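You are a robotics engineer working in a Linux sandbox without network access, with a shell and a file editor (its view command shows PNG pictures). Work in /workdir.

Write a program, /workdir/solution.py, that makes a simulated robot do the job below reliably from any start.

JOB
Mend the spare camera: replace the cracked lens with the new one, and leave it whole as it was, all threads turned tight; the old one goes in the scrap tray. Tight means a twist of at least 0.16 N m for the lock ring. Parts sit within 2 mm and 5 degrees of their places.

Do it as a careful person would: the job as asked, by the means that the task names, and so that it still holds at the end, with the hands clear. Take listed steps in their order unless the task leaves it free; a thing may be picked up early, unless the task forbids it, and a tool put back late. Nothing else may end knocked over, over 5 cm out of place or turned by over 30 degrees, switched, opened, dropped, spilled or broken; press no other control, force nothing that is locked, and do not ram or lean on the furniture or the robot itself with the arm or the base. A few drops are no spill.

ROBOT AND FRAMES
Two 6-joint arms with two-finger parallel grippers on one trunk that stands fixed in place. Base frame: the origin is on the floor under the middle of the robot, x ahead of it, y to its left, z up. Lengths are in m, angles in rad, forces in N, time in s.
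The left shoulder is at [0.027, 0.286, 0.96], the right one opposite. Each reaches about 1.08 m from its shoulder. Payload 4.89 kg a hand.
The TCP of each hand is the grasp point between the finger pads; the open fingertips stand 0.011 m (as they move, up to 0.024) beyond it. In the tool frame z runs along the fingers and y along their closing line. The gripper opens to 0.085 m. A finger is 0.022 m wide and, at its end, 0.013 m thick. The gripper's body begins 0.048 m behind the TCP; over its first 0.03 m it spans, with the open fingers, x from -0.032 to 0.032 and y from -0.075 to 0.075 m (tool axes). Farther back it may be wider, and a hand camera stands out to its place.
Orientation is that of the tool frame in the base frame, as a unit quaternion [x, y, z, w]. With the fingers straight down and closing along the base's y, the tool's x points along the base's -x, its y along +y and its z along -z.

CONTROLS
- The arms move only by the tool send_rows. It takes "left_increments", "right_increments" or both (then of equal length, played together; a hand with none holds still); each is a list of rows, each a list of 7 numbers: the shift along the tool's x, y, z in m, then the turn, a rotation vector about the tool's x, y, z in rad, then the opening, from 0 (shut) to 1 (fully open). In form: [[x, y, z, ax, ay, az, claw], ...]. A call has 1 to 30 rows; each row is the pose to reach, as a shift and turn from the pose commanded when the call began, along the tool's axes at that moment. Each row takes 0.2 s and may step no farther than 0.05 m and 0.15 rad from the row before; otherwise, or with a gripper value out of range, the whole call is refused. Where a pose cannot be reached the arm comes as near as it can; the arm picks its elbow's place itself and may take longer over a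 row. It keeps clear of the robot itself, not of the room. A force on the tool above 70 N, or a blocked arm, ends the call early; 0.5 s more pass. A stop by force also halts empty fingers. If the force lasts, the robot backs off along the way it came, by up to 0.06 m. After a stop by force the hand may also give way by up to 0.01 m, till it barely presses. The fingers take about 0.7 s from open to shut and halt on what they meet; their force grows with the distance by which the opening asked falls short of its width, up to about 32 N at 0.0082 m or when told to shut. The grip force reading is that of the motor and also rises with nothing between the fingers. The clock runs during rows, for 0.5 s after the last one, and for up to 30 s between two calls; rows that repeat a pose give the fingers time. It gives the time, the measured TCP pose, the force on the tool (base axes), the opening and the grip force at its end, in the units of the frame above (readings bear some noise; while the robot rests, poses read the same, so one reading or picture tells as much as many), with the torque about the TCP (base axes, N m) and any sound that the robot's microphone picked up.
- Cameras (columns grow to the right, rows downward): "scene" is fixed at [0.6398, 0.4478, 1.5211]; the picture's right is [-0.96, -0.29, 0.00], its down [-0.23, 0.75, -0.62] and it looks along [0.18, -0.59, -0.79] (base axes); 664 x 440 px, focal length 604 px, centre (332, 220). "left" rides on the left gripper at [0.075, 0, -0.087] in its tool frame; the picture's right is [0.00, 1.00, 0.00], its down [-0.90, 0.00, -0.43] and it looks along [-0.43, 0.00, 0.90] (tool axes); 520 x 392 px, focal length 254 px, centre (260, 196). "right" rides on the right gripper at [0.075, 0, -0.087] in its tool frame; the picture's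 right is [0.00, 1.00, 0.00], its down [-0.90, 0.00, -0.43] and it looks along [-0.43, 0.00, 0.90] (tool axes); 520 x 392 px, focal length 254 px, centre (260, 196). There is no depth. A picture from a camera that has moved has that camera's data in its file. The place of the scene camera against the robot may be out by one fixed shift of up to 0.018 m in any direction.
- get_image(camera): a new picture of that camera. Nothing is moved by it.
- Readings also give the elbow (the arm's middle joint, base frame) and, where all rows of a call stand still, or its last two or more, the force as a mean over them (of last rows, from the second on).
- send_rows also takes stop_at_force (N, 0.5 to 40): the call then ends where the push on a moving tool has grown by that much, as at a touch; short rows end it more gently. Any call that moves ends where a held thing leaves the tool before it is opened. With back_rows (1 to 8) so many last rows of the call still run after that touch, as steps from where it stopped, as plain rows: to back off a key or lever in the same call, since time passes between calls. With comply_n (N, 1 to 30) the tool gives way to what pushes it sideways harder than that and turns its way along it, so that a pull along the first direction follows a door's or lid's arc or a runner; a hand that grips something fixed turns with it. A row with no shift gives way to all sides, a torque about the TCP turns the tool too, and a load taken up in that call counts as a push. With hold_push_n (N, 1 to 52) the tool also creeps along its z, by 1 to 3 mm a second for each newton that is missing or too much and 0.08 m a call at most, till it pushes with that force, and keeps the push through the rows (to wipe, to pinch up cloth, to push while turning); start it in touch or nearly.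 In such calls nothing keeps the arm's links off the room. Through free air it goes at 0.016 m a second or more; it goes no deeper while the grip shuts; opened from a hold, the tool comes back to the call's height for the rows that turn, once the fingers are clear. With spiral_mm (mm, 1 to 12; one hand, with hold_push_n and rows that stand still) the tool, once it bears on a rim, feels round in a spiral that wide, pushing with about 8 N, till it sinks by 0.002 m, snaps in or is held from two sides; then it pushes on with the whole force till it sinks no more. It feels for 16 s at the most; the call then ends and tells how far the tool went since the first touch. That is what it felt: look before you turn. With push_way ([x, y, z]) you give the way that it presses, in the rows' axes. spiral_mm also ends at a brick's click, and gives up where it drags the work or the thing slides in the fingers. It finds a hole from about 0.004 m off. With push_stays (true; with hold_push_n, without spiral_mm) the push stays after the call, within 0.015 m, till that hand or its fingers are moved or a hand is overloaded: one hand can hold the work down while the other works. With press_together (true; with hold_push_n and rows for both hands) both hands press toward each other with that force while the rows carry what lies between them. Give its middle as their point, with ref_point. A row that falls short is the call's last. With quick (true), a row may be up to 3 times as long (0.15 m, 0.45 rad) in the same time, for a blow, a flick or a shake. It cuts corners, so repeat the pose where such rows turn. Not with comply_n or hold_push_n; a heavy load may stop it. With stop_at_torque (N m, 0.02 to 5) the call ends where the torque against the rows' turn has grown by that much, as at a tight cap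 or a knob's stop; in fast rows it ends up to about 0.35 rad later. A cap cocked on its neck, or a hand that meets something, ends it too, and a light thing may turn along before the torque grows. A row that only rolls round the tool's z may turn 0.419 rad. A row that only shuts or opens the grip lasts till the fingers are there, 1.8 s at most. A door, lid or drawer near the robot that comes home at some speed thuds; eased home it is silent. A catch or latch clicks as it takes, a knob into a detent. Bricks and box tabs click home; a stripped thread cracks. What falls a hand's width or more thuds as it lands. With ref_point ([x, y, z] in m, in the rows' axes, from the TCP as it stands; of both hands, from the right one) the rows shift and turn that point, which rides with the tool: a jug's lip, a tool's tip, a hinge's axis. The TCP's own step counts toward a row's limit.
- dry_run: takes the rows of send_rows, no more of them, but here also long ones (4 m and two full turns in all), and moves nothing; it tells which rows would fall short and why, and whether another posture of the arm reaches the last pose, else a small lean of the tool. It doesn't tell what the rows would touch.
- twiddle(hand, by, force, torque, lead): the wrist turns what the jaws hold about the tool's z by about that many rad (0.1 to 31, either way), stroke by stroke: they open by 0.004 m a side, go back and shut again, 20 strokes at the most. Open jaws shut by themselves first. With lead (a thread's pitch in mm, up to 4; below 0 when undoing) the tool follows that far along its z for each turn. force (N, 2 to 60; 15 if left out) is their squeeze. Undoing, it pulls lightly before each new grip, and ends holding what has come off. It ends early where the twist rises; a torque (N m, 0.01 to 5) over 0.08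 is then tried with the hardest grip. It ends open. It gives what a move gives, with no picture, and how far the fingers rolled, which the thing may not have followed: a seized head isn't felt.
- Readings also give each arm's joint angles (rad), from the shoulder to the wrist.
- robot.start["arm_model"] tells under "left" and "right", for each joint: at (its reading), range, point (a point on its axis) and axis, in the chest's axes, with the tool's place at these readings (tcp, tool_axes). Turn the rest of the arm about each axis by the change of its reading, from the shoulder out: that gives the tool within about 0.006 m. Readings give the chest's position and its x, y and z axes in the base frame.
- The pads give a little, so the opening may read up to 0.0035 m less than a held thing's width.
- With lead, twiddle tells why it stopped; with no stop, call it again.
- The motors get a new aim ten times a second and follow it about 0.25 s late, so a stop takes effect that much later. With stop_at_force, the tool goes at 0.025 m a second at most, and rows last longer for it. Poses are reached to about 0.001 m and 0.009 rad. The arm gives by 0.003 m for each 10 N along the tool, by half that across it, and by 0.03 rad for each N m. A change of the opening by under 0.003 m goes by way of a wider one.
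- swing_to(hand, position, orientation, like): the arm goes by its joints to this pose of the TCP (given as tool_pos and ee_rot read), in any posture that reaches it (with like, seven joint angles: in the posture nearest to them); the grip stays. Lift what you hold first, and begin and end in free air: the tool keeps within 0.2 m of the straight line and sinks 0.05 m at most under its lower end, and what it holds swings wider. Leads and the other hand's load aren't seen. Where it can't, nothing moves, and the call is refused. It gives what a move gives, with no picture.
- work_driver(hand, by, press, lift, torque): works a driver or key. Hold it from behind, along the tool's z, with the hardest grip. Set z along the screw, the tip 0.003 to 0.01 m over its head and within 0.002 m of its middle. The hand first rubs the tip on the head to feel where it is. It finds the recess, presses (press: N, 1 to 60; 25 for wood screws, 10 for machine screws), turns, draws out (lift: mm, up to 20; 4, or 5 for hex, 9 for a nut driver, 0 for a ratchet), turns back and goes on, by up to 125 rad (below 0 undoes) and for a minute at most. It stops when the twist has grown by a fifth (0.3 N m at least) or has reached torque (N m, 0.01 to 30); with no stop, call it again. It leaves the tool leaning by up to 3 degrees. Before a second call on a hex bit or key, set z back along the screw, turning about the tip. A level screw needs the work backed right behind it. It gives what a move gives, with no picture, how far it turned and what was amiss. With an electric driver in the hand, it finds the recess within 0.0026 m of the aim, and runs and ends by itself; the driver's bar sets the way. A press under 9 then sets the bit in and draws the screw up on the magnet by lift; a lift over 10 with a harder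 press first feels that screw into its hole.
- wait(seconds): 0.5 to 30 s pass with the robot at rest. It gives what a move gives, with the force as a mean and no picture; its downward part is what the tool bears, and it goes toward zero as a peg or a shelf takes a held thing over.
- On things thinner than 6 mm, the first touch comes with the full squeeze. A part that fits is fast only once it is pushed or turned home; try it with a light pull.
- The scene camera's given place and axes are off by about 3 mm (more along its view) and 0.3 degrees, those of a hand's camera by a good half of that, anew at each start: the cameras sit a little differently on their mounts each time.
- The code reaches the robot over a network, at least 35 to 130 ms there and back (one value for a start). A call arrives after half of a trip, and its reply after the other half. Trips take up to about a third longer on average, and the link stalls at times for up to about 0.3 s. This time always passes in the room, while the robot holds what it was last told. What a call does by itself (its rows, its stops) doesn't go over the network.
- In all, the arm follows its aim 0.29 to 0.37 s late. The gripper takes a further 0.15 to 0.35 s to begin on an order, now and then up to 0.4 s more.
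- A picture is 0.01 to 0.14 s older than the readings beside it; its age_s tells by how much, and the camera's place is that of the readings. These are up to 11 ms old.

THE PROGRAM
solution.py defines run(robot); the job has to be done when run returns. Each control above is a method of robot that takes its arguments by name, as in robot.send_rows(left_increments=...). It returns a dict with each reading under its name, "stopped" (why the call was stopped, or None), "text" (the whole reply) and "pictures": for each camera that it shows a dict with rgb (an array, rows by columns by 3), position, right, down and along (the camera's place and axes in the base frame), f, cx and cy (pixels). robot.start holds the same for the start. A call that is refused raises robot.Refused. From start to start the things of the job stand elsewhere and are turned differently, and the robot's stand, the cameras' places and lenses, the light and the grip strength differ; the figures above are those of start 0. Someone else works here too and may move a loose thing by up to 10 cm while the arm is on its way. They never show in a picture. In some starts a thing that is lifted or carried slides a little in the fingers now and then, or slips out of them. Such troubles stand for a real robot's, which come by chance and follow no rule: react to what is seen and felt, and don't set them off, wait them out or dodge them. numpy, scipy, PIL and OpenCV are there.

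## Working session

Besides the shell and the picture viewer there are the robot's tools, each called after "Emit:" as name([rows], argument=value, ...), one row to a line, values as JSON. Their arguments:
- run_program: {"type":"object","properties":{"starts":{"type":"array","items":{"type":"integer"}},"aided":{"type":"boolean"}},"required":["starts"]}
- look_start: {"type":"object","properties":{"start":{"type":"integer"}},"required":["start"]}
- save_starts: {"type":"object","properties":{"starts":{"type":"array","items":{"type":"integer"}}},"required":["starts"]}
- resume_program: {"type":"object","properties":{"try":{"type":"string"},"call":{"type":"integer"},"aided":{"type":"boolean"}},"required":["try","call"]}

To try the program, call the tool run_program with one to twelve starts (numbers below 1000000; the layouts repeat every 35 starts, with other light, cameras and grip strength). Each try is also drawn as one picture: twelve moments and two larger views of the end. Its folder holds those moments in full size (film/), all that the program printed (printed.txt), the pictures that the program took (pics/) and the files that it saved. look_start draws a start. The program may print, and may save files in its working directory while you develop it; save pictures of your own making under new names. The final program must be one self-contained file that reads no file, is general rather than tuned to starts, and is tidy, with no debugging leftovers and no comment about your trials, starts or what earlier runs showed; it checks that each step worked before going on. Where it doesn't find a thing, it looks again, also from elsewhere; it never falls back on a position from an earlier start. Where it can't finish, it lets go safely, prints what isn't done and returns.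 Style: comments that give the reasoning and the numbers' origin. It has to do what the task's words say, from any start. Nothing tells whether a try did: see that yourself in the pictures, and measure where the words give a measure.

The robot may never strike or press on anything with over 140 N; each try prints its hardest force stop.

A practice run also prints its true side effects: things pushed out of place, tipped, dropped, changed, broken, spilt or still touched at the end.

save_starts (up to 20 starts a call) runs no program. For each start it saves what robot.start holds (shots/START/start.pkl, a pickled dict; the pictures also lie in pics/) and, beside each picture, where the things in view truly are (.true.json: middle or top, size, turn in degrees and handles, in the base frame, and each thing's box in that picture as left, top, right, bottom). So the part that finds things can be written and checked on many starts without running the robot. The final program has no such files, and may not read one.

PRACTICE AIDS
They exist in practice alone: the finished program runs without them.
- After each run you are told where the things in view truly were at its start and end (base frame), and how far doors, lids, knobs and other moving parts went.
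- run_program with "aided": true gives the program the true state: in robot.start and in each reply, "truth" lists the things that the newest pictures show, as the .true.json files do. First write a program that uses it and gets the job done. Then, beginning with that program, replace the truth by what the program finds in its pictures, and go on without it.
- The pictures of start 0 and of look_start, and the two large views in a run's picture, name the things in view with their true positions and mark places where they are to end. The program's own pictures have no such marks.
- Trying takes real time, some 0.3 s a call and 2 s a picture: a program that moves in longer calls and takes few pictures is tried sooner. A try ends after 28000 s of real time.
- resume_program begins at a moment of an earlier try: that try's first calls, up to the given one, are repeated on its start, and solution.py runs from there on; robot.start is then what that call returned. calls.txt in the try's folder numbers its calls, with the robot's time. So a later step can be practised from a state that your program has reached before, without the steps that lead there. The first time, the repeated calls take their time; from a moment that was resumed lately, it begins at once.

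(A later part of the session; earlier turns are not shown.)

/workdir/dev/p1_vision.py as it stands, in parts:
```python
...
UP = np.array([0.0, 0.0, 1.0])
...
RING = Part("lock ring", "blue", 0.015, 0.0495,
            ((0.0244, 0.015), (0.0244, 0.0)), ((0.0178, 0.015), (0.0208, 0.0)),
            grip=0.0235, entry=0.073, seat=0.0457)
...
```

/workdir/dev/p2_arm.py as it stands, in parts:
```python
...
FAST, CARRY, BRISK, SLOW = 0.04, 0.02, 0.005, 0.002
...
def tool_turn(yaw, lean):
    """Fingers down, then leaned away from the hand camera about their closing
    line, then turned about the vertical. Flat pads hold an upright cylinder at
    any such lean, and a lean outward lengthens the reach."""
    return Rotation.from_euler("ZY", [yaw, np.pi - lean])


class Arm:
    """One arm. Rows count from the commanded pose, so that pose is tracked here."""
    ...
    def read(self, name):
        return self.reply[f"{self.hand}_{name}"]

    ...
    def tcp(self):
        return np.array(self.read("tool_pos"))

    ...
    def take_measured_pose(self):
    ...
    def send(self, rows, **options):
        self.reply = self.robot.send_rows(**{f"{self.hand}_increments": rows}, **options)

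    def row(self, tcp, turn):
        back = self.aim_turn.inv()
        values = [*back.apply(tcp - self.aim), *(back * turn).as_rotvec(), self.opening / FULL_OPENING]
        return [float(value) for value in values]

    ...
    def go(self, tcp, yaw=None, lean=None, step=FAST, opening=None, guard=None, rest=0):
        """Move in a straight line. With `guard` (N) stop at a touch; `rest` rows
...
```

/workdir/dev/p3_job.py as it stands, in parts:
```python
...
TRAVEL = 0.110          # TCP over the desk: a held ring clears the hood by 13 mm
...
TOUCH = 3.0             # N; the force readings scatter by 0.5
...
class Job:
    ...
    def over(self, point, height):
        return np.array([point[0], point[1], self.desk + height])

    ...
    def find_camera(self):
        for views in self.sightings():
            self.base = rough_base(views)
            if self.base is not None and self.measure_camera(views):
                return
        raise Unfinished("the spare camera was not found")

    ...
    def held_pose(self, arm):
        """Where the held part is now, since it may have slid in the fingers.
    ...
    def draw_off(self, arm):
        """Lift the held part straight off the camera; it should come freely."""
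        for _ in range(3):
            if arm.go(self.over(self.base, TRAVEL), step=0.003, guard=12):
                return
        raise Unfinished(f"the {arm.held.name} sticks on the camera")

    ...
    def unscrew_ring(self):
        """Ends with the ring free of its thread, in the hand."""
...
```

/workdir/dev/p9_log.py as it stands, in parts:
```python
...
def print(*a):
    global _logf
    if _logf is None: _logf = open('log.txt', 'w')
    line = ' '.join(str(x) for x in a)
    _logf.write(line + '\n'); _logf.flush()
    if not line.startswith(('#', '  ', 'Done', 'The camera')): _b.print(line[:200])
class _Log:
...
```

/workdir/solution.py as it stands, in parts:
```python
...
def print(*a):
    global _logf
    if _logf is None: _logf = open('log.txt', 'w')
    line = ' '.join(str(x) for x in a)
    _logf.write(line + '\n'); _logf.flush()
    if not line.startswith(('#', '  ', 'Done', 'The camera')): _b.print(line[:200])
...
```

Emit:
run_program(starts=[3,5,6,8,10,11,14,15,16,17,18,19], aided=true)

```text
start 3: the program ran to its end; ended at 205 s after 62 calls; force stops 0; side effects: none; picture: runs/015_start3/film.png
truly, at the start (base frame, m): new lens middle [0.825, -0.205, 0.764], turned 8.0 degrees; lens hood middle [0.88, -0.09, 0.809], turned -90.0 degrees; lock ring middle [0.88, -0.09, 0.799], turned -90.0 degrees; cracked lens middle [0.88, -0.09, 0.797], turned -90.0 degrees; scrap tray top [0.91, 0.08, 0.754], turned -90.0 degrees; scrap tray middle [0.91, 0.08, 0.761], turned -90.0 degrees
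truly, at the end (base frame, m): new lens middle [0.825, -0.205, 0.764], turned 8.0 degrees; lens hood middle [0.795, 0.022, 0.764], turned -113.0 degrees; lock ring middle [0.92, -0.218, 0.757], turned -95.0 degrees; cracked lens middle [0.88, -0.091, 0.797], turned -90.0 degrees; scrap tray top [0.91, 0.08, 0.754], turned -90.0 degrees
Stopped: Dropped('lens hood'). Not done: take off the hood; put the cracked lens in the tray; put in the new lens; put the hood back; put the lock ring back; tighten the lock ring

start 5: the program ran to its end; ended at 429 s after 138 calls; force stops 0; side effects: none; picture: runs/015_start5/film.png
truly, at the start (base frame, m): new lens middle [0.84, -0.259, 0.764], turned -92.0 degrees; lens hood middle [0.78, -0.09, 0.809], turned -90.0 degrees; lock ring middle [0.78, -0.09, 0.799], turned -90.0 degrees; cracked lens middle [0.78, -0.09, 0.797], turned -90.0 degrees; scrap tray top [0.728, -0.241, 0.754], turned 77.0 degrees; scrap tray middle [0.728, -0.241, 0.761], turned 77.0 degrees
truly, at the end (base frame, m): new lens middle [0.78, -0.09, 0.797], turned -179.0 degrees; lens hood middle [0.78, -0.09, 0.809], turned -63.0 degrees; lock ring middle [0.78, -0.09, 0.799], turned -92.0 degrees; cracked lens middle [0.729, -0.24, 0.768], turned -101.0 degrees; scrap tray top [0.728, -0.241, 0.754], turned 77.0 degrees; scrap tray middle [0.728, -0.241, 0.761], turned 77.0 degrees

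start 6: the program ran to its end; ended at 460 s after 140 calls; force stops 0; side effects: camera ring is still touched; picture: runs/015_start6/film.png
truly, at the start (base frame, m): new lens middle [0.927, -0.235, 0.764], turned -6.0 degrees; lens hood middle [0.88, -0.14, 0.809], turned -90.0 degrees; lock ring middle [0.88, -0.14, 0.799], turned -90.0 degrees; cracked lens middle [0.88, -0.14, 0.797], turned -90.0 degrees; scrap tray top [0.91, 0.03, 0.754], turned -90.0 degrees
truly, at the end (base frame, m): new lens middle [0.88, -0.14, 0.797], turned 171.0 degrees; lens hood middle [0.88, -0.139, 0.809], turned -67.0 degrees; lock ring middle [0.477, -0.362, 1.051], turned -101.0 degrees; cracked lens middle [0.905, 0.031, 0.768], turned -92.0 degrees; scrap tray top [0.91, 0.03, 0.754], turned -90.0 degrees
Stopped: Unfinished('the lock ring does not go on'). Not done: put the lock ring back; tighten the lock ring

start 8: the program ran to its end; ended at 430 s after 129 calls; force stops 0; side effects: none; picture: runs/015_start8/film.png
truly, at the start (base frame, m): new lens middle [0.91, -0.361, 0.764], turned -161.0 degrees; lens hood middle [0.88, -0.14, 0.809], turned -90.0 degrees; lock ring middle [0.88, -0.14, 0.799], turned -90.0 degrees; cracked lens middle [0.88, -0.14, 0.797], turned -90.0 degrees; scrap tray top [0.853, -0.262, 0.754], turned 33.0 degrees
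truly, at the end (base frame, m): new lens middle [0.88, -0.14, 0.797], turned -156.0 degrees; lens hood middle [0.88, -0.14, 0.809], turned -90.0 degrees; lock ring middle [0.88, -0.14, 0.799], turned -114.0 degrees; cracked lens middle [0.854, -0.261, 0.768], turned -148.0 degrees; scrap tray top [0.853, -0.262, 0.754], turned 33.0 degrees

start 10: the program ran to its end; ended at 468 s after 141 calls; force stops 0; side effects: camera ring is still touched; picture: runs/015_start10/film.png
truly, at the start (base frame, m): new lens middle [0.888, -0.249, 0.764], turned -157.0 degrees; lens hood middle [0.83, -0.04, 0.809], turned -90.0 degrees; lock ring middle [0.83, -0.04, 0.799], turned -90.0 degrees; cracked lens middle [0.83, -0.04, 0.797], turned -90.0 degrees; scrap tray top [0.86, 0.13, 0.754], turned -90.0 degrees
truly, at the end (base frame, m): new lens middle [0.83, -0.04, 0.797], turned -15.0 degrees; lens hood middle [0.829, -0.041, 0.809], turned -47.0 degrees; lock ring middle [0.479, -0.36, 1.044], turned -101.0 degrees; cracked lens middle [0.861, 0.131, 0.768], turned -90.0 degrees; scrap tray top [0.86, 0.13, 0.754], turned -90.0 degrees
Stopped: Unfinished('the lock ring does not go on'). Not done: put the lock ring back; tighten the lock ring

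start 11: the program ran to its end; ended at 431 s after 136 calls; force stops 0; side effects: none; picture: runs/015_start11/film.png
truly, at the start (base frame, m): new lens middle [0.844, -0.249, 0.764], turned 152.0 degrees; lens hood middle [0.78, -0.09, 0.809], turned -90.0 degrees; lock ring middle [0.78, -0.09, 0.799], turned -90.0 degrees; cracked lens middle [0.78, -0.09, 0.797], turned -90.0 degrees; scrap tray top [0.81, 0.08, 0.754], turned -90.0 degrees; scrap tray middle [0.81, 0.08, 0.761], turned -90.0 degrees
truly, at the end (base frame, m): new lens middle [0.78, -0.09, 0.797], turned 151.0 degrees; lens hood middle [0.78, -0.09, 0.809], turned -92.0 degrees; lock ring middle [0.78, -0.09, 0.799], turned -91.0 degrees; cracked lens middle [0.806, 0.082, 0.768], turned -96.0 degrees; scrap tray top [0.81, 0.08, 0.754], turned -90.0 degrees

start 14: the program ran to its end; ended at 433 s after 138 calls; force stops 0; side effects: none; picture: runs/015_start14/film.png
truly, at the start (base frame, m): new lens middle [0.933, -0.211, 0.764], turned -67.0 degrees; lens hood middle [0.83, -0.14, 0.809], turned -90.0 degrees; lock ring middle [0.83, -0.14, 0.799], turned -90.0 degrees; cracked lens middle [0.83, -0.14, 0.797], turned -90.0 degrees; scrap tray top [0.86, 0.03, 0.754], turned -90.0 degrees
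truly, at the end (base frame, m): new lens middle [0.83, -0.14, 0.797], turned -45.0 degrees; lens hood middle [0.83, -0.14, 0.809], turned -97.0 degrees; lock ring middle [0.83, -0.14, 0.799], turned -23.0 degrees; cracked lens middle [0.858, 0.031, 0.768], turned -101.0 degrees; scrap tray top [0.86, 0.03, 0.754], turned -90.0 degrees

start 15: the program ran to its end; ended at 458 s after 133 calls; force stops 0; side effects: none; picture: runs/015_start15/film.png
truly, at the start (base frame, m): new lens middle [0.852, -0.154, 0.764], turned -80.0 degrees; lens hood middle [0.88, -0.04, 0.809], turned -90.0 degrees; lock ring middle [0.88, -0.04, 0.799], turned -90.0 degrees; cracked lens middle [0.88, -0.04, 0.797], turned -90.0 degrees; scrap tray top [0.91, 0.13, 0.754], turned -90.0 degrees
truly, at the end (base frame, m): new lens middle [0.88, -0.041, 0.797], turned -101.0 degrees; lens hood middle [0.88, -0.04, 0.809], turned -86.0 degrees; lock ring middle [0.88, -0.04, 0.799], turned -101.0 degrees; cracked lens middle [0.905, 0.13, 0.768], turned -69.0 degrees; scrap tray top [0.91, 0.13, 0.754], turned -90.0 degrees

start 16: the program ran to its end; ended at 435 s after 133 calls; force stops 0; side effects: none; picture: runs/015_start16/film.png
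truly, at the start (base frame, m): new lens middle [0.72, -0.224, 0.764], turned -149.0 degrees; lens hood middle [0.73, -0.09, 0.809], turned -90.0 degrees; lock ring middle [0.73, -0.09, 0.799], turned -90.0 degrees; cracked lens middle [0.73, -0.09, 0.797], turned -90.0 degrees; scrap tray top [0.76, 0.08, 0.754], turned -90.0 degrees; scrap tray middle [0.76, 0.08, 0.761], turned -90.0 degrees; computer mouse middle [0.92, -0.265, 0.769], turned -82.0 degrees; white wire middle [0.95, -0.5, 0.754]; red wire middle [0.988, -0.482, 0.754]; servo battery box middle [1.025, -0.295, 0.76], turned -90.0 degrees
truly, at the end (base frame, m): new lens middle [0.73, -0.09, 0.797], turned -137.0 degrees; lens hood middle [0.73, -0.09, 0.809], turned -87.0 degrees; lock ring middle [0.73, -0.09, 0.799], turned -83.0 degrees; cracked lens middle [0.759, 0.081, 0.768], turned -89.0 degrees; scrap tray top [0.76, 0.08, 0.754], turned -90.0 degrees

start 17: the program ran to its end; ended at 418 s after 129 calls; force stops 0; side effects: none; picture: runs/015_start17/film.png
truly, at the start (base frame, m): new lens middle [0.84, -0.314, 0.764], turned -169.0 degrees; lens hood middle [0.83, -0.09, 0.809], turned -90.0 degrees; lock ring middle [0.83, -0.09, 0.799], turned -90.0 degrees; cracked lens middle [0.83, -0.09, 0.797], turned -90.0 degrees; scrap tray top [0.86, 0.08, 0.754], turned -90.0 degrees; scrap tray middle [0.86, 0.08, 0.761], turned -90.0 degrees
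truly, at the end (base frame, m): new lens middle [0.83, -0.09, 0.797], turned -170.0 degrees; lens hood middle [0.83, -0.09, 0.809], turned -90.0 degrees; lock ring middle [0.83, -0.09, 0.799], turned -91.0 degrees; cracked lens middle [0.86, 0.08, 0.768], turned -87.0 degrees; scrap tray top [0.86, 0.08, 0.754], turned -90.0 degrees

start 18: the program ran to its end; ended at 423 s after 130 calls; force stops 0; side effects: none; picture: runs/015_start18/film.png
truly, at the start (base frame, m): new lens middle [0.862, -0.282, 0.764], turned 131.0 degrees; lens hood middle [0.83, -0.14, 0.809], turned -90.0 degrees; lock ring middle [0.83, -0.14, 0.799], turned -90.0 degrees; cracked lens middle [0.83, -0.14, 0.797], turned -90.0 degrees; scrap tray top [0.86, 0.03, 0.754], turned -90.0 degrees; scrap tray middle [0.86, 0.03, 0.761], turned -90.0 degrees
truly, at the end (base frame, m): new lens middle [0.83, -0.14, 0.797], turned 139.0 degrees; lens hood middle [0.83, -0.14, 0.809], turned -86.0 degrees; lock ring middle [0.83, -0.14, 0.799], turned -85.0 degrees; cracked lens middle [0.857, 0.031, 0.768], turned -100.0 degrees; scrap tray top [0.86, 0.03, 0.754], turned -90.0 degrees

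start 19: the program ran to its end; ended at 428 s after 136 calls; force stops 0; side effects: none; picture: runs/015_start19/film.png
truly, at the start (base frame, m): new lens middle [0.894, -0.174, 0.764], turned -29.0 degrees; lens hood middle [0.88, -0.04, 0.809], turned -90.0 degrees; lock ring middle [0.88, -0.04, 0.799], turned -90.0 degrees; cracked lens middle [0.88, -0.04, 0.797], turned -90.0 degrees; scrap tray top [0.91, 0.13, 0.754], turned -90.0 degrees
truly, at the end (base frame, m): new lens middle [0.88, -0.04, 0.797], turned -27.0 degrees; lens hood middle [0.88, -0.04, 0.809], turned -85.0 degrees; lock ring middle [0.88, -0.04, 0.799], turned -91.0 degrees; cracked lens middle [0.909, 0.131, 0.768], turned -68.0 degrees; scrap tray top [0.91, 0.13, 0.754], turned -90.0 degrees
```

```bash
cd /workdir; ls runs/015_start3; echo; sed -n '/^#4[0-9] /,$p' runs/015_start3/log.txt | cut -c1-200 | head -20; echo ======6; sed -n '/on camera new lens/,$p' runs/015_start6/log.txt | grep -vE "pic r $|sf6" | cut -c1-170
```

```text
calls.txt
film
film.png
log.txt
pics
printed.txt
solution.py

#40 se r t171 878.8,-91.3,858.4 F-0,0,0 w53.3  
#41 se r t173 878.4,-91.3,833.6 F0,-0,-0 w53.3 sf6.0 
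#42 se r t175 879.0,-90.3,823.2 F-1,-0,-0 w53.3 sf3.0 
#43 se r t176 879.0,-90.2,823.3 F-0,-0,0 w35.1  
#44 se r t180 879.1,-90.9,857.0 F-1,1,0 w35.1 sf12 
#45 se r t182 792.6,21.5,858.4 F-1,-0,-0 w35.1  
#46 pic r H[0.793,0.022,0.844] t0 y-91.0 rel[0.4,0.5,-14.4] C[0.88,-0.091,0.797] t0 y-90.0
  held lens hood [ 0.1  0.  -0.4] [0.012 0.001 1.   ] 0.84
#47 se r t185 793.4,22.2,811.2 F-1,-1,0 w0.1 sf3.0 row 12: the held thing left the tool; the commanded pose is now the measured one
Stopped: Dropped('lens hood'). Not done: take off the hood; put the cracked lens in the tray; put in the new lens; put the hood back; put the lock ring back; tighten the lock ring
#48 wa r t189 793.5,22.2,810.9 F-0,-1,1 w0.1 seconds3 
#49 se r t190 793.7,21.9,859.1 F-0,-0,0 w85.3  
#50 se r t192 884.2,-89.8,958.8 F-0,1,0 w85.3  
#51 pic r H[0.795,0.022,0.764] t0 y-113.0
#52 se r t194 794.3,-134.6,956.3 F-0,-1,1 w85.3  
#53 pic r 
#54 se r t196 939.9,-255.2,958.2 F0,-0,1 w85.3  
#55 pic r 
#56 se r t199 806.2,73.8,958.7 F-0,-0,-0 w85.3  
#57 pic r 
======6
  on camera new lens [-0.1  0.1  0.3] 0.007 0.84
Done: put in the new lens
#85 se r t260 823.8,-27.2,910.7 F0,-0,0 w85.1  
#87 se r t262 792.4,-26.5,861.7 F-0,0,0 w53.2  
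#90 se r t268 794.8,-28.5,780.2 F-0,0,-0 w53.2 sf3.0 
#92 se r t270 794.8,-28.5,780.3 F-0,0,1 w34.9  
#93 se r t272 794.9,-29.8,860.6 F0,0,-1 w34.9  
#94 se r t275 880.5,-140.4,859.9 F1,-0,0 w34.2  
#95 pic r H[0.881,-0.141,0.844] t1 y-76.0 rel[0.5,-0.6,-15.9]
  held lens hood [ 1.3 -0.5 -1.3] [-0.013 -0.006  1.   ] 0.74
#96 se r t277 879.0,-139.9,848.5 F0,-1,0 w34.2 sf3.0 
#97 se r t282 878.1,-139.6,825.4 F2,-1,2 w34.2 sf3.0 
#98 se r t283 878.1,-139.5,825.4 F0,0,5 w34.2 sf3.0 
  above seat -0.9
#99 se r t285 878.1,-139.5,825.4 F0,0,1 w48.5  
#100 se r t286 877.3,-139.2,859.0 F0,0,0 w48.5  
#101 se r t287 878.8,-139.6,858.2 F-0,-0,-0 w48.5  
#102 pic r N[0.879,-0.14,0.797] t0 y39.0 H[0.879,-0.14,0.809] t0 y-76.0 rel[0.2,-0.4,-49.2]
  on camera lens hood [-0.4  0.5 -1. ] 0.011 1.0
Done: put the hood back
#103 se r t289 875.8,-270.5,908.9 F-1,0,-0 w85.0  
#105 se r t291 839.1,-269.4,859.2 F-0,-0,-0 w67.5  
#108 se r t297 840.7,-267.0,772.5 F-0,-0,-1 w67.5 sf3.0 
#110 se r t300 840.7,-267.1,772.5 F1,0,0 w49.8  
#111 se r t302 840.5,-268.1,858.9 F0,0,0 w49.8  
#112 se r t305 879.2,-140.8,859.4 F-0,-0,-1 w49.8  
#113 pic r R[0.879,-0.141,0.845] t0 y-107.0 rel[-0.2,-0.2,-14.4]
  held lock ring [0.4 0.1 0.2] [-0.004 -0.004  1.   ] 0.86
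#114 se r t306 879.5,-140.8,851.6 F-1,-0,-1 w49.8 sf3.0 
#115 se r t310 878.9,-140.6,838.7 F-1,-1,1 w49.8 sf3.0 row 15: TOUCH
  above seat 19.7
#116 se r t323 880.2,-141.8,833.9 F-1,1,1 w49.8 push8 sp3 the right went: [0.0012, -0.0013, -0.0046] | row 3: SANK
#117 se r t324 880.2,-141.3,833.6 F-0,1,-1 w49.8 sf3.0 row 3: TOUCH
  above seat 14.6
#118 se r t340 877.7,-141.4,833.5 F2,1,1 w49.3 push8 sp3 the right went: [-0.0025, -0.0002, 0.0] | row 3: SANK
#119 se r t341 878.2,-140.6,832.4 F1,-0,1 w49.3 sf3.0 row 4: TOUCH
  above seat 13.4
#120 se r t358 878.2,-141.8,833.1 F7,7,8 w49.3 push8 sp3 the right went: [0.0, -0.0012, 0.0007]
#121 se r t361 876.0,-144.2,855.0 F-1,0,0 w49.3  
#122 pic r N[0.879,-0.141,0.799] t7 y107.0 H[0.879,-0.142,0.811] t5 y-64.0 rel[3.0,2.2,-44.0] R[0.876,-0.144,0.841] t18 y-102.0 rel[0.0,0.2,-14.0]
  held lock ring [ 2.5 -0.3  1.8] [-0.296 -0.007  0.955] 0.96
#123 se r t362 875.3,-141.5,847.9 F-0,1,-0 w49.3 sf3.0 
#124 se r t365 875.4,-141.7,835.9 F0,-0,1 w49.3 sf3.0 row 12: TOUCH
  above seat 18.5
#125 se r t382 878.6,-142.4,833.3 F2,3,3 w49.3 push8 sp4 the right went: [0.0031, -0.0013, -0.002] | row 3: SANK
#126 se r t383 879.1,-142.0,833.4 F0,3,2 w49.3 sf3.0 row 4: TOUCH
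  above seat 16.0
#127 se r t397 877.7,-142.7,833.6 F1,2,2 w49.3 push8 sp4 the right went: [-0.0013, -0.0008, 0.0006] | row 3: SANK
#128 se r t399 878.3,-142.1,833.1 F-0,2,2 w49.3 sf3.0 row 4: TOUCH
  above seat 15.7
#129 se r t407 879.6,-139.2,833.0 F-1,-1,2 w49.3 push8 sp4 the right went: [0.0011, 0.0026, 0.0001] | row 3: SANK
#130 se r t409 880.2,-139.5,860.1 F0,-0,-0 w49.3  
#131 pic r N[0.88,-0.14,0.797] t0 y135.0 H[0.881,-0.14,0.809] t0 y-73.0 R[0.881,-0.139,0.846] t19 y-97.0 rel[0.8,0.5,-14.1]
  held lock ring [ 3.6 -0.   2. ] [-0.325 -0.007  0.946] 0.95
#132 se r t410 876.1,-140.6,849.8 F0,-0,-0 w49.3 sf3.0 
#133 se r t414 876.1,-139.8,835.6 F0,-1,2 w49.3 sf3.0 row 15: TOUCH
  above seat 18.4
#134 se r t427 878.7,-142.4,833.4 F0,1,2 w49.3 push8 sp5 the right went: [0.0021, -0.0024, -0.0016] | row 3: SANK
#135 se r t428 878.6,-141.9,833.1 F-1,2,0 w49.3 sf3.0 row 3: TOUCH
  above seat 15.9
#136 se r t446 878.2,-142.0,832.3 F0,3,7 w49.3 push8 sp5 the right went: [-0.0003, -0.0004, -0.0005]
#137 se r t447 878.5,-142.0,832.8 F0,2,2 w49.3 sf3.0 row 3: TOUCH
  above seat 15.6
#138 se r t455 877.3,-138.1,833.2 F1,-2,2 w49.3 push8 sp5 the right went: [-0.0009, 0.0037, 0.0004] | row 3: SANK
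#139 se r t457 876.6,-137.4,859.9 F-0,-1,0 w49.3  
Stopped: Unfinished('the lock ring does not go on'). Not done: put the lock ring back; tighten the lock ring
#140 se r t460 477.7,-362.4,1059.0 F-0,0,0 w49.1  
```

```bash
cd /workdir && echo ======10; sed -n '/on camera lens hood/,$p' runs/015_start10/log.txt | grep -E "pic r .|held|push|on camera" | cut -c1-190; for s in 5 8 11 14 15 16 17 18 19; do echo "== $s"; grep -E "^  (held|above seat|on camera)" runs/015_start$s/log.txt | sed -e 's/  held/H/; s/  above seat/as/; s/  on camera/OC/; s/lock ring/R/; s/lens hood/Hd/; s/new lens/N/; s/cracked lens/C/; s/\] \[.*\]/]/' | tr '\n' ';' | sed -e 's/  */ /g'; echo; done
```

```text
======10
  on camera lens hood [ 0.3 -0.  -1.2] 0.018 0.99
#114 pic r R[0.831,-0.04,0.842] t0 y-100.0 rel[0.1,-0.1,-16.9]
  held lock ring [ 0.7 -0.2 -1.4] [-0.008  0.004  1.   ] 0.89
#117 se r t336 826.6,-38.6,839.7 F2,-1,7 w49.2 push8 sp3 the right went: [-0.0022, 0.0009, -0.0003]
#119 se r t346 825.8,-42.7,841.1 F0,1,0 w49.2 push8 sp3 the right went: [0.0003, -0.0042, 0.0013] | row 3: SANK
#121 se r t365 829.3,-40.8,835.3 F1,1,7 w49.2 push8 sp3 the right went: [0.0035, 0.0008, -0.0049]
#123 pic r H[0.829,-0.041,0.809] t0 y-65.0 rel[0.6,-0.1,-47.2] R[0.829,-0.041,0.84] t13 y-102.0 rel[0.6,-0.1,-16.2]
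  held lock ring [ 2.6 -0.2 -0.7] [-0.212  0.014  0.977] 0.96
#126 se r t383 827.2,-42.6,836.2 F2,3,2 w49.2 push8 sp4 the right went: [0.0, -0.0031, -0.0054] | row 3: SANK
#128 se r t402 830.7,-39.7,834.6 F-12,1,10 w49.2 push8 sp4 the right went: [0.0027, 0.0022, -0.0004]
#130 se r t408 827.3,-42.6,835.6 F1,0,2 w49.2 push8 sp4 the right went: [-0.0042, -0.0028, 0.0004] | row 3: SANK
#132 pic r N[0.83,-0.041,0.797] t0 y-59.0 H[0.83,-0.041,0.809] t0 y-60.0 rel[2.5,1.6,-49.8] R[0.829,-0.043,0.843] t16 y-102.0 rel[1.5,-0.4,-15.8]
  held lock ring [3.3 0.1 0.2] [-0.263  0.012  0.965] 0.96
#135 se r t433 825.6,-42.0,836.3 F7,6,9 w49.2 push8 sp5 the right went: [-0.0012, -0.0024, 0.0]
#137 se r t452 828.3,-40.8,833.0 F-3,-1,9 w49.2 push8 sp5 the right went: [0.0021, 0.0006, -0.0024]
#139 se r t462 826.5,-41.2,823.8 F1,0,2 w49.2 push8 sp5 the right went: [-0.0015, -0.0002, -0.0091] | row 3: SANK
== 5
H R [ 0.8 0.2 -1.3] 1.0;H Hd [-0.9 0.1 -0. ] 0.89;H C [ 0.8 0.3 -1.1] 0.94;H N [ 3.1 0.2 -3.1] 0.9;as 9.5;as -2.2;OC N [-0. 0.2 0.1] 0.004 0.91;H Hd [ 0. 0.6 -0.4] 0.88;as -0.6;OC Hd [-0.1 -0.5 -0.8] 0.012 0.97;H R [-1.1 0.2 -1.2] 0.83;as 19.6;as -1.6;OC R [ 0.1 -0.1 0.4] 0.012 0.68;OC R [ 0.1 -0.3 0.3] 0.022 0.65;
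== 8
H R [ 0.8 -0.5 -2.3] 0.88;H Hd [-0.5 -0.1 -0.9] 0.88;H C [ 3. 0.1 -2.3] 0.97;H N [ 2.5 -0.1 -2.9] 0.9;as 10.0;as -2.2;OC N [ 1.8 0.2 -0.6] 0.066 0.79;H Hd [ 0.8 0. -0.7] 0.79;as -1.2;OC Hd [ 0.6 0. -1.2] 0.007 0.99;H R [ 1.4 0. -0.6] 0.87;as -1.0;OC R [ 0. 0. -0.4] 0.002 0.66;OC R [-0. 0.1 -0.5] 0.004 0.64;
== 11
H R [-0. 0.3 -0.6] 0.98;H Hd [ 0.2 0.3 -0.4] 0.8;H C [ 3.4 -0.1 -2.7] 0.91;H N [ 3.2 0.4 -2.1] 0.9;as 9.3;as -2.5;OC N [0.1 0.3 0.6] 0.036 0.82;H Hd [ 0.9 0.2 -1.2] 0.77;as -1.3;OC Hd [-0.2 0. -1.6] 0.018 1.0;H R [ 0.7 0.1 -0. ] 0.85;as -0.4;OC R [ 0. 0. -0.5] 0.01 0.68;OC R [ 0.1 -0.1 -0.2] 0.002 0.65;
== 14
H R [ 0.7 0. -2.8] 0.98;H Hd [ 0.3 0.1 -1.4] 0.88;H C [ 1.6 0.1 -2.9] 0.92;H N [ 2.5 0. -1.4] 0.91;as 9.2;as -1.9;OC N [-0.4 -0.1 -0.5] 0.006 0.91;H Hd [-0.9 0.6 -0.4] 0.8;as 14.8;as -1.0;OC Hd [ 0.1 1.3 -1. ] 0.022 1.0;H R [ 1.8 0.1 -0.9] 0.88;as 20.1;as -0.4;OC R [0. 0.1 0.4] 0.014 0.69;OC R [-0.1 0.1 0.4] 0.021 0.66;
== 15
H R [ 0.2 0.1 -1.4] 0.92;H Hd [-0.1 0.3 -0.5] 0.81;H C [ 0.7 -1.3 1.7] 0.94;H N [ 3. 0.3 -3.2] 0.92;as 9.7;as -2.2;OC N [ 0.2 -0.2 -0.3] 0.004 0.9;H Hd [-0.1 0.2 0.1] 0.71;as 14.9;as -0.9;OC Hd [ 1.2 1.2 -1.3] 0.017 1.0;H R [1.4 0.6 1.4] 0.82;as 19.5;as -0.7;OC R [ 0.1 0.1 -0.4] 0.012 0.68;OC R [-0. -0. 0.] 0.017 0.64;
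== 16
H R [-0.4 0.3 0.9] 0.93;H Hd [ 1. 0.6 -2. ] 0.79;H C [ 1.9 0.4 -2.6] 0.92;H N [ 2.1 0.2 -2.9] 0.9;as 10.0;as -2.2;OC N [ 1. -0.1 -0.6] 0.044 0.86;H Hd [ 1.6 0.3 -1.3] 0.78;as 14.1;as -2.0;OC Hd [ 0.4 -0.7 -1.3] 0.015 0.99;H R [1.2 0.3 0.1] 0.88;as 20.0;as 13.7;as -1.7;OC R [-0.2 0. -0.4] 0.006 0.68;OC R [-0.1 -0.2 -0.5] 0.009 0.65;
== 17
H R [-0.5 -0.2 0.3] 1.0;H Hd [-0.6 -0.5 -0.8] 0.79;H C [ 0.3 -0. -1.8] 0.93;H N [ 1.4 -0.2 -3.8] 0.88;as 10.0;as -1.9;OC N [ 0. -0. 0.4] 0.105 0.91;H Hd [ 0.1 -0.1 -0.1] 0.85;as 14.8;as -1.2;OC Hd [ 0.6 -0.1 -1.1] 0.008 0.96;H R [-0. -0.4 0.3] 0.89;as -0.5;OC R [-0.1 -0.1 -0.2] 0.012 0.69;OC R [ 0. 0. -0.2] 0.007 0.65;
== 18
H R [ 0.4 -0.3 -0.9] 0.99;H Hd [-0.8 -0. -1.5] 0.77;H C [ 2.6 -0.1 -2.8] 0.93;H N [ 1.1 -0.1 -3.4] 0.86;as 9.8;as -2.3;OC N [ 0.4 -0.3 -0.2] 0.015 0.92;H Hd [ 1.1 -0.1 -3.1] 0.8;as 13.9;as -2.0;OC Hd [ 0.3 0.5 -1.5] 0.012 1.0;H R [ 0.3 -0.2 -0.2] 0.85;as 19.8;as -0.8;OC R [-0.1 -0. -0.3] 0.003 0.65;OC R [-0.1 0. -1. ] 0.009 0.62;
== 19
H R [-0.4 0.2 -1.4] 0.98;H Hd [ 3.2 0.2 -3.2] 0.7;H C [ 0.3 -1.5 -1.3] 0.95;H N [ 3.2 0. -1.2] 0.9;as 10.4;as -1.6;OC N [ 1.4 -0.1 -0.8] 0.055 0.87;H Hd [ 0.5 0.4 -0.2] 0.68;as -1.1;OC Hd [ 0.2 -0.6 -1.3] 0.01 0.99;H R [ 1.7 0.1 -0.4] 0.91;as 19.7;as -1.0;OC R [-0.1 -0.2 -0.3] 0.014 0.7;OC R [ 0.1 -0. -0.2] 0.003 0.65;
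```

```bash
cd /workdir && cat dev/p1_vision.py dev/p2_arm.py > solution.py && cat >> solution.py <<'EOF'

def run(robot):
    arm = Arm(robot, 'right')
    arm.go(np.array([0.8, -0.2, 0.92]), 0.0, 0.0, rest=2)
    def mv(d, n=1, **o):
        d = np.array(d) / 1e3
        rows = [arm.row(arm.aim + d * (i + 1) / n, arm.aim_turn) for i in range(n)]
        arm.send(rows, **o)
        arm.aim = arm.aim + d
        r = (arm.turn * arm.aim_turn.inv()).as_rotvec()
        return '(%.1f %.1f %.1f|%.0f %.0f)' % (*((arm.tcp - arm.aim) * 1e3), *(r[:2] * 1e3))
    print('still', *[mv([0, 0, 0]) for _ in range(4)])
    print('z-2', *[mv([0, 0, -2], 2) for _ in range(8)])
    print('x.3', *[mv([0.3, 0, 0]) for _ in range(8)])
    print('y.3', *[mv([0, 0.3, 0]) for _ in range(8)])
    print('z.5', *[mv([0, 0, -0.5]) for _ in range(8)])
    print('peck', *[mv([0, 0, 3 * (-1) ** i], 3, stop_at_force=2) for i in range(10)])
    print('z-12', *[mv([0, 0, 12 * (-1) ** i], 10, stop_at_force=2) for i in range(8)])
EOF
```

```text
(no output)
```

Emit:
run_program(starts=[0,6], aided=true)

```text
start 0: the program ran to its end; ended at 71 s after 55 calls; force stops 0; side effects: none; picture: runs/016_start0/film.png
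truly, at the start (base frame, m): new lens middle [0.852, -0.151, 0.764], turned 141.0 degrees; lens hood middle [0.88, -0.04, 0.809], turned -90.0 degrees; lock ring middle [0.88, -0.04, 0.799], turned -90.0 degrees; cracked lens middle [0.88, -0.04, 0.797], turned -90.0 degrees; scrap tray top [0.91, 0.13, 0.754], turned -90.0 degrees
truly, at the end (base frame, m): new lens middle [0.852, -0.151, 0.764], turned 141.0 degrees; lens hood middle [0.88, -0.04, 0.809], turned -90.0 degrees; lock ring middle [0.88, -0.04, 0.799], turned -90.0 degrees; cracked lens middle [0.88, -0.04, 0.797], turned -90.0 degrees; scrap tray top [0.91, 0.13, 0.754], turned -90.0 degrees; computer mouse middle [1.07, -0.215, 0.769], turned -82.0 degrees; scrap tray middle [0.91, 0.13, 0.761], turned -90.0 degrees; servo battery box middle [1.175, -0.245, 0.76], turned -90.0 degrees; white wire middle [1.1, -0.45, 0.754]; red wire middle [1.138, -0.432, 0.754]; keyboard middle [1.11, 0.09, 0.763], turned -87.0 degrees
still (1.2 -0.3 1.3|0 0) (1.2 -0.3 1.3|0 0) (1.2 -0.3 1.3|0 0) (1.2 -0.3 1.3|0 0)
z-2 (0.3 -1.0 0.5|0 0) (0.3 -0.9 0.8|0 0) (-0.1 0.2 0.5|0 0) (0.2 -0.8 -0.2|0 0) (0.3 -0.7 -0.3|0 0) (-0.1 0.2 -0.4|0 0) (0.1 -0.7 -0.3|0 0) (0.0 -0.7 -0.6|0 0)
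x.3 (-0.3 -0.7 -0.5|0 0) (-0.6 -0.7 -0.5|0 0) (0.4 -0.4 -0.5|0 0) (0.1 -0.4 -0.4|0 0) (0.1 -1.4 -0.4|0 0) (-0.2 -1.4 -0.4|0 0) (-0.5 -1.4 -0.4|0 0) (-0.1 -0.1 -0.3|0 0)
y.3 (-0.1 -0.4 -0.3|0 0) (-0.2 0.4 -0.4|0 0) (-0.2 0.1 -0.4|0 0) (-0.2 -0.2 -0.4|0 0) (-0.2 -0.6 -0.4|0 0) (-0.5 -0.3 0.4|0 0) (-0.5 -0.6 0.4|0 0) (-0.9 0.2 0.3|0 0)
z.5 (-0.6 0.1 -0.4|0 0) (0.3 0.4 0.2|0 0) (0.3 0.4 -0.2|0 0) (0.2 0.4 0.2|0 0) (0.2 0.4 0.7|0 0) (0.3 0.5 0.3|0 0) (0.2 0.5 -0.4|0 0) (0.2 0.5 0.1|0 0)
peck (0.4 -0.6 -0.0|0 0) (0.5 -0.4 -0.4|0 0) (0.0 0.5 0.7|0 0) (0.3 0.2 0.6|0 0) (0.1 0.4 0.4|0 0) (0.3 0.3 0.6|0 0) (0.1 0.3 -0.4|0 0) (-0.1 0.4 -0.2|0 0) (0.3 0.3 -0.2|0 0) (0.0 0.4 0.1|0 0)
z-12 (-0.2 0.1 -0.5|0 0) (0.3 0.5 0.1|0 0) (0.2 -0.7 -0.4|0 0) (0.6 -0.6 -0.3|0 0) (-0.1 -0.7 -0.4|0 0) (-1.0 -0.2 -0.4|0 0) (0.0 0.2 -0.2|0 0) (0.3 0.0 0.6|0 0)

start 6: the program ran to its end; ended at 77 s after 55 calls; force stops 0; side effects: none; picture: runs/016_start6/film.png
truly, at the start (base frame, m): new lens middle [0.927, -0.235, 0.764], turned -6.0 degrees; lens hood middle [0.88, -0.14, 0.809], turned -90.0 degrees; lock ring middle [0.88, -0.14, 0.799], turned -90.0 degrees; cracked lens middle [0.88, -0.14, 0.797], turned -90.0 degrees; scrap tray top [0.91, 0.03, 0.754], turned -90.0 degrees
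truly, at the end (base frame, m): new lens middle [0.927, -0.235, 0.764], turned -6.0 degrees; lens hood middle [0.88, -0.14, 0.809], turned -90.0 degrees; lock ring middle [0.88, -0.14, 0.799], turned -90.0 degrees; cracked lens middle [0.88, -0.14, 0.797], turned -90.0 degrees; scrap tray top [0.91, 0.03, 0.754], turned -90.0 degrees; scrap tray middle [0.91, 0.03, 0.761], turned -90.0 degrees; computer mouse middle [1.07, -0.315, 0.769], turned -82.0 degrees; keyboard middle [1.11, -0.01, 0.763], turned -87.0 degrees; servo battery box middle [1.175, -0.345, 0.76], turned -90.0 degrees
still (-1.9 2.1 0.5|0 0) (-1.9 2.1 0.5|0 0) (-1.9 2.2 0.5|0 0) (-1.9 2.1 0.5|0 0)
z-2 (-1.3 1.3 0.9|0 0) (-1.4 1.1 0.6|0 0) (-1.3 0.2 0.0|0 0) (0.1 -0.7 0.0|0 0) (0.0 -0.6 0.2|0 0) (-0.4 0.5 0.1|0 0) (-0.3 0.3 0.1|0 0) (-0.2 0.4 -0.2|0 0)
x.3 (-0.5 0.4 -0.1|0 0) (-0.8 0.4 -0.1|0 0) (-1.1 0.4 -0.1|0 0) (-0.7 0.4 -0.1|0 0) (-1.1 0.4 0.0|0 0) (-0.8 -0.2 0.1|0 0) (-1.1 -0.3 0.1|0 0) (-0.4 -0.1 0.0|0 0)
y.3 (-0.4 -0.4 -0.1|0 0) (-0.8 0.4 0.1|0 0) (-0.8 0.1 0.1|0 0) (-0.8 -0.2 0.1|0 0) (-0.8 -0.5 0.1|0 0) (0.2 -0.8 -0.2|0 0) (0.2 0.1 0.0|0 0) (0.2 -0.2 0.0|0 0)
z.5 (0.2 -0.2 0.5|0 0) (-0.1 -0.2 -0.2|0 0) (-0.1 -0.2 0.3|0 0) (-0.2 0.6 -0.0|0 0) (0.0 -0.2 0.4|0 0) (-0.3 0.7 -0.3|0 0) (-0.3 0.6 0.2|0 0) (-0.2 0.7 -0.0|0 0)
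peck (-0.9 0.5 -0.4|0 0) (-0.4 0.4 -0.3|0 0) (-0.4 0.6 -0.4|0 0) (0.7 -0.2 0.5|0 0) (0.8 -0.2 0.1|0 0) (0.3 -1.3 -1.1|0 0) (0.1 -1.0 -0.8|0 0) (-0.4 0.5 -0.9|0 0) (0.1 0.4 -0.4|0 0) (-0.7 -0.8 -0.7|0 0)
z-12 (-0.1 -0.1 -0.6|0 0) (-0.2 0.9 1.2|0 0) (-0.1 0.4 -0.5|0 0) (-0.2 -0.8 0.3|0 0) (-0.6 0.1 0.1|0 0) (-0.5 -0.7 -0.3|0 0) (-0.7 -0.1 0.3|0 0) (0.6 -0.1 -0.0|0 0)
```

```bash
cd /workdir && cat > dev/t10.py <<'EOF'

def light_search(arm, push, z_in, R=0.003, pitch=0.0006, step=0.0007, per=12):
    c = arm.aim.copy()
    n = int(np.pi * R * R / pitch / step)
    k = np.arange(1, n + 1)
    r = R * np.sqrt(k / n); a = 2 * np.pi * r / pitch
    pts = np.column_stack([r * np.cos(a), r * np.sin(a), 0 * r])
    down = [float(v) for v in arm.aim_turn.inv().apply(-UP)]
    for i in range(0, n, per):
        ch = [np.append((c + p)[:2], arm.aim[2]) for p in pts[i:i + per]]
        arm.send([arm.row(p, arm.aim_turn) for p in ch], hold_push_n=push, push_way=down)
        if arm.reply['stopped']:
            arm.take_measured_pose()
        else:
            arm.aim = np.append(ch[-1][:2], arm.tcp[2])
        if arm.tcp[2] < z_in:
            return i // per + 1
    return None

def run(robot):
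    robot = _Log(robot)
    job = Job(robot)
    job.find_camera(); job.unscrew_ring(); arm = job.arm
    job.draw_off(arm)
    rng = np.random.default_rng(1)
    res = []
    for trial in range(12):
        push = (2, 3)[trial % 2]
        arm.go(job.over(job.base, TRAVEL), step=BRISK, rest=1)
        pose = job.held_pose(arm)
        off = pose.foot - arm.tcp
        a = rng.uniform(0, 6.28)
        err = np.array([np.cos(a), np.sin(a), 0]) * 0.0012
        entry = job.over(job.base, 0.0653) - off + err
        arm.go(entry + UP * 0.003, step=0.003, guard=TOUCH)
        keep = entry.copy()
        if arm.go(entry - UP * 0.004, step=0.001, guard=2):
            n = 0
        else:
            arm.aim[:2] = keep[:2]
            n = light_search(arm, push, arm.tcp[2] - 0.002)
        if n is not None:
            arm.go(job.over(job.base, RING.seat - 0.003) - off, step=0.0012, guard=TOUCH)
        res.append('%d:%s/%.1f/t%.2f' % (push, n, (arm.tcp[2] + off[2] - job.desk - RING.seat) * 1e3, pose.tilt))
        job.draw_off(arm)
    print('RES', *res)
EOF
cat dev/p1_vision.py dev/p2_arm.py dev/p3_job.py dev/p9_log.py dev/t10.py > solution.py; sed -i 's/_b.print(line\[:200\])/_b.print(line[:400])/' solution.py dev/p9_log.py
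```

```text
(no output)
```

Emit:
run_program(starts=[6,10,13,30], aided=true)

```text
start 6: the program ran to its end; ended at 429 s after 141 calls; force stops 0; side effects: camera ring is still touched; picture: runs/017_start6/film.png
truly, at the start (base frame, m): new lens middle [0.927, -0.235, 0.764], turned -6.0 degrees; lens hood middle [0.88, -0.14, 0.809], turned -90.0 degrees; lock ring middle [0.88, -0.14, 0.799], turned -90.0 degrees; cracked lens middle [0.88, -0.14, 0.797], turned -90.0 degrees; scrap tray top [0.91, 0.03, 0.754], turned -90.0 degrees
truly, at the end (base frame, m): new lens middle [0.927, -0.235, 0.764], turned -6.0 degrees; lens hood middle [0.88, -0.141, 0.809], turned -106.0 degrees; lock ring middle [0.88, -0.142, 0.843], turned 70.0 degrees; cracked lens middle [0.88, -0.141, 0.797], turned 117.0 degrees; scrap tray top [0.91, 0.03, 0.754], turned -90.0 degrees; scrap tray middle [0.91, 0.03, 0.761], turned -90.0 degrees; keyboard middle [1.11, -0.01, 0.763], turned -87.0 degrees
RES 2:5/-0.8/t0.02 3:None/19.2/t0.01 2:1/-0.7/t0.02 3:None/19.5/t0.01 2:1/-1.1/t0.01 3:None/19.6/t0.01 2:None/20.6/t0.00 3:3/-0.8/t0.01 2:2/1.4/t0.01 3:None/19.6/t0.01 2:5/-0.6/t0.02 3:5/1.2/t0.02

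start 10: the program ran to its end; ended at 422 s after 137 calls; force stops 0; side effects: camera ring is still touched; picture: runs/017_start10/film.png
truly, at the start (base frame, m): new lens middle [0.888, -0.249, 0.764], turned -157.0 degrees; lens hood middle [0.83, -0.04, 0.809], turned -90.0 degrees; lock ring middle [0.83, -0.04, 0.799], turned -90.0 degrees; cracked lens middle [0.83, -0.04, 0.797], turned -90.0 degrees; scrap tray top [0.86, 0.13, 0.754], turned -90.0 degrees
truly, at the end (base frame, m): new lens middle [0.888, -0.249, 0.764], turned -157.0 degrees; lens hood middle [0.83, -0.04, 0.809], turned -131.0 degrees; lock ring middle [0.827, -0.039, 0.843], turned 78.0 degrees; scrap tray top [0.86, 0.13, 0.754], turned -90.0 degrees; scrap tray middle [0.86, 0.13, 0.761], turned -90.0 degrees; computer mouse middle [1.02, -0.215, 0.769], turned -82.0 degrees; keyboard middle [1.06, 0.09, 0.763], turned -87.0 degrees
RES 2:3/-0.8/t0.01 3:None/19.0/t0.00 2:5/-1.0/t0.03 3:4/-1.1/t0.01 2:0/-1.5/t0.00 3:1/1.0/t0.00 2:5/-0.0/t0.03 3:None/19.4/t0.07 2:4/-0.1/t0.06 3:5/-0.4/t0.05 2:None/18.7/t0.06 3:3/-1.3/t0.06

start 13: the program ran to its end; ended at 417 s after 136 calls; force stops 0; side effects: camera ring is still touched; picture: runs/017_start13/film.png
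truly, at the start (base frame, m): new lens middle [0.762, -0.134, 0.764], turned -28.0 degrees; lens hood middle [0.78, -0.04, 0.809], turned -90.0 degrees; lock ring middle [0.78, -0.04, 0.799], turned -90.0 degrees; cracked lens middle [0.78, -0.04, 0.797], turned -90.0 degrees; scrap tray top [0.769, 0.053, 0.757], turned 171.0 degrees; scrap tray middle [0.769, 0.053, 0.764], turned 171.0 degrees
truly, at the end (base frame, m): new lens middle [0.762, -0.134, 0.764], turned -28.0 degrees; lens hood middle [0.779, -0.04, 0.809], turned -117.0 degrees; lock ring middle [0.775, -0.041, 0.845], turned 68.0 degrees; scrap tray top [0.769, 0.053, 0.757], turned 171.0 degrees; scrap tray middle [0.769, 0.053, 0.764], turned 171.0 degrees; computer mouse middle [0.97, -0.215, 0.769], turned -82.0 degrees; keyboard middle [1.01, 0.09, 0.763], turned -87.0 degrees
RES 2:2/1.3/t0.02 3:None/19.7/t0.02 2:3/2.0/t0.04 3:5/-0.4/t0.05 2:2/-1.2/t0.00 3:5/1.7/t0.00 2:6/-1.0/t0.02 3:3/-1.5/t0.01 2:0/-1.3/t0.01 3:4/-1.6/t0.00 2:6/3.5/t0.01 3:3/-1.6/t0.01

start 30: the program ran to its end; ended at 452 s after 148 calls; force stops 0; side effects: camera ring is still touched; picture: runs/017_start30/film.png
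truly, at the start (base frame, m): new lens middle [0.808, -0.08, 0.764], turned 176.0 degrees; lens hood middle [0.88, 0.06, 0.809], turned -90.0 degrees; lock ring middle [0.88, 0.06, 0.799], turned -90.0 degrees; cracked lens middle [0.88, 0.06, 0.797], turned -90.0 degrees; scrap tray top [0.91, 0.23, 0.754], turned -90.0 degrees; scrap tray middle [0.91, 0.23, 0.761], turned -90.0 degrees
truly, at the end (base frame, m): new lens middle [0.808, -0.08, 0.764], turned 176.0 degrees; lens hood middle [0.88, 0.059, 0.809], turned -113.0 degrees; lock ring middle [0.879, 0.06, 0.844], turned 39.0 degrees; cracked lens middle [0.88, 0.059, 0.797], turned 102.0 degrees; scrap tray top [0.91, 0.23, 0.754], turned -90.0 degrees; scrap tray middle [0.91, 0.23, 0.761], turned -90.0 degrees; computer mouse middle [1.07, -0.115, 0.769], turned -82.0 degrees; keyboard middle [1.11, 0.19, 0.763], turned -87.0 degrees; servo battery box middle [1.175, -0.145, 0.76], turned -90.0 degrees
RES 2:5/-0.4/t0.02 3:4/-0.4/t0.01 2:6/-0.8/t0.01 3:4/-0.3/t0.00 2:3/1.7/t0.01 3:5/1.8/t0.00 2:None/20.6/t0.01 3:None/19.5/t0.03 2:4/1.6/t0.03 3:None/19.2/t0.00 2:5/-0.5/t0.04 3:5/0.1/t0.01
```

```bash
cd /workdir && cat > dev/t10.py <<'EOF'

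def run(robot):
    robot = _Log(robot)
    job = Job(robot)
    job.find_camera(); job.unscrew_ring(); arm = job.arm
    job.draw_off(arm)
    rng = np.random.default_rng(1)
    res = {}
    for trial in range(16):
        theta, push = [(0.10, 3), (0.16, 3), (0.10, 5), (0.22, 3)][trial % 4]
        arm.go(job.over(job.base, TRAVEL), 0.0, 0.0, step=BRISK, rest=1)
        pose = job.held_pose(arm)
        lip = pose.foot + pose.axis * 0.0077 - arm.tcp      # level frame
        own = -pose.axis[0]
        def tcp_for(L, lean): return L - Rotation.from_euler('y', -lean).apply(lip)
        a = rng.uniform(0, 6.28)
        err = np.array([np.cos(a), np.sin(a), 0]) * 0.0010
        top = job.over(job.base, 0.073) + err
        X = np.array([1.0, 0, 0])
        lean = theta - own
        arm.go(tcp_for(top - 0.0022 * X + UP * 0.006, lean), 0.0, lean, step=0.003, guard=TOUCH)
        goal = tcp_for(top - 0.0022 * X - UP * 0.005, lean)
        turn = arm.aim_turn
        depth = lambda: (top[2] - (arm.tcp + Rotation.from_euler('y', -arm.lean).apply(lip))[2]) * 1e3
        ds = []
        if not arm.go(goal, step=0.001, guard=2):
            arm.aim[:2] = goal[:2]; arm.aim_turn = turn; arm.lean = lean; arm.yaw = 0.0
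            ds.append(depth())
            down = [float(v) for v in arm.aim_turn.inv().apply(-UP)]
            for call in range(3):
                path = [arm.aim + X * 0.00025 * (i + 1) for i in range(8)]
                arm.send([arm.row(p, arm.aim_turn) for p in path], hold_push_n=push, push_way=down)
                arm.aim = np.append(path[-1][:2], arm.tcp[2])
                ds.append(depth())
                if ds[-1] > 3.5 or arm.read('ft_force')[0] < -5: break
        # level it about the lip's middle, pressing lightly
        L0 = arm.aim + Rotation.from_euler('y', -lean).apply(lip)
        L1 = np.append(job.base[:2], L0[2])
        down = [float(v) for v in arm.aim_turn.inv().apply(-UP)]
        rows = []
        for i in range(10):
            f = (i + 1) / 10
            l = lean + (-own - lean) * f
            p = tcp_for(L0 + (L1 - L0) * max(0, 2 * f - 1), l)
            rows.append(arm.row(p, tool_turn(0.0, l)))
        arm.send(rows, hold_push_n=2, push_way=down)
        arm.aim = np.append(p[:2], arm.tcp[2]); arm.lean = l; arm.aim_turn = tool_turn(0.0, l)
        ds.append(depth())
        arm.go(tcp_for(job.over(job.base, RING.seat + 0.0077 - 0.003), l), step=0.0012, guard=TOUCH)
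        res.setdefault((theta, push), []).append('%s>%.0f t%.2f' % (','.join('%.1f' % d for d in ds), depth(), own))
        job.draw_off(arm)
    for k, v in res.items(): print(k, ' | '.join(v))
EOF
cat dev/p1_vision.py dev/p2_arm.py dev/p3_job.py dev/p9_log.py dev/t10.py > solution.py
```

```text
(no output)
```

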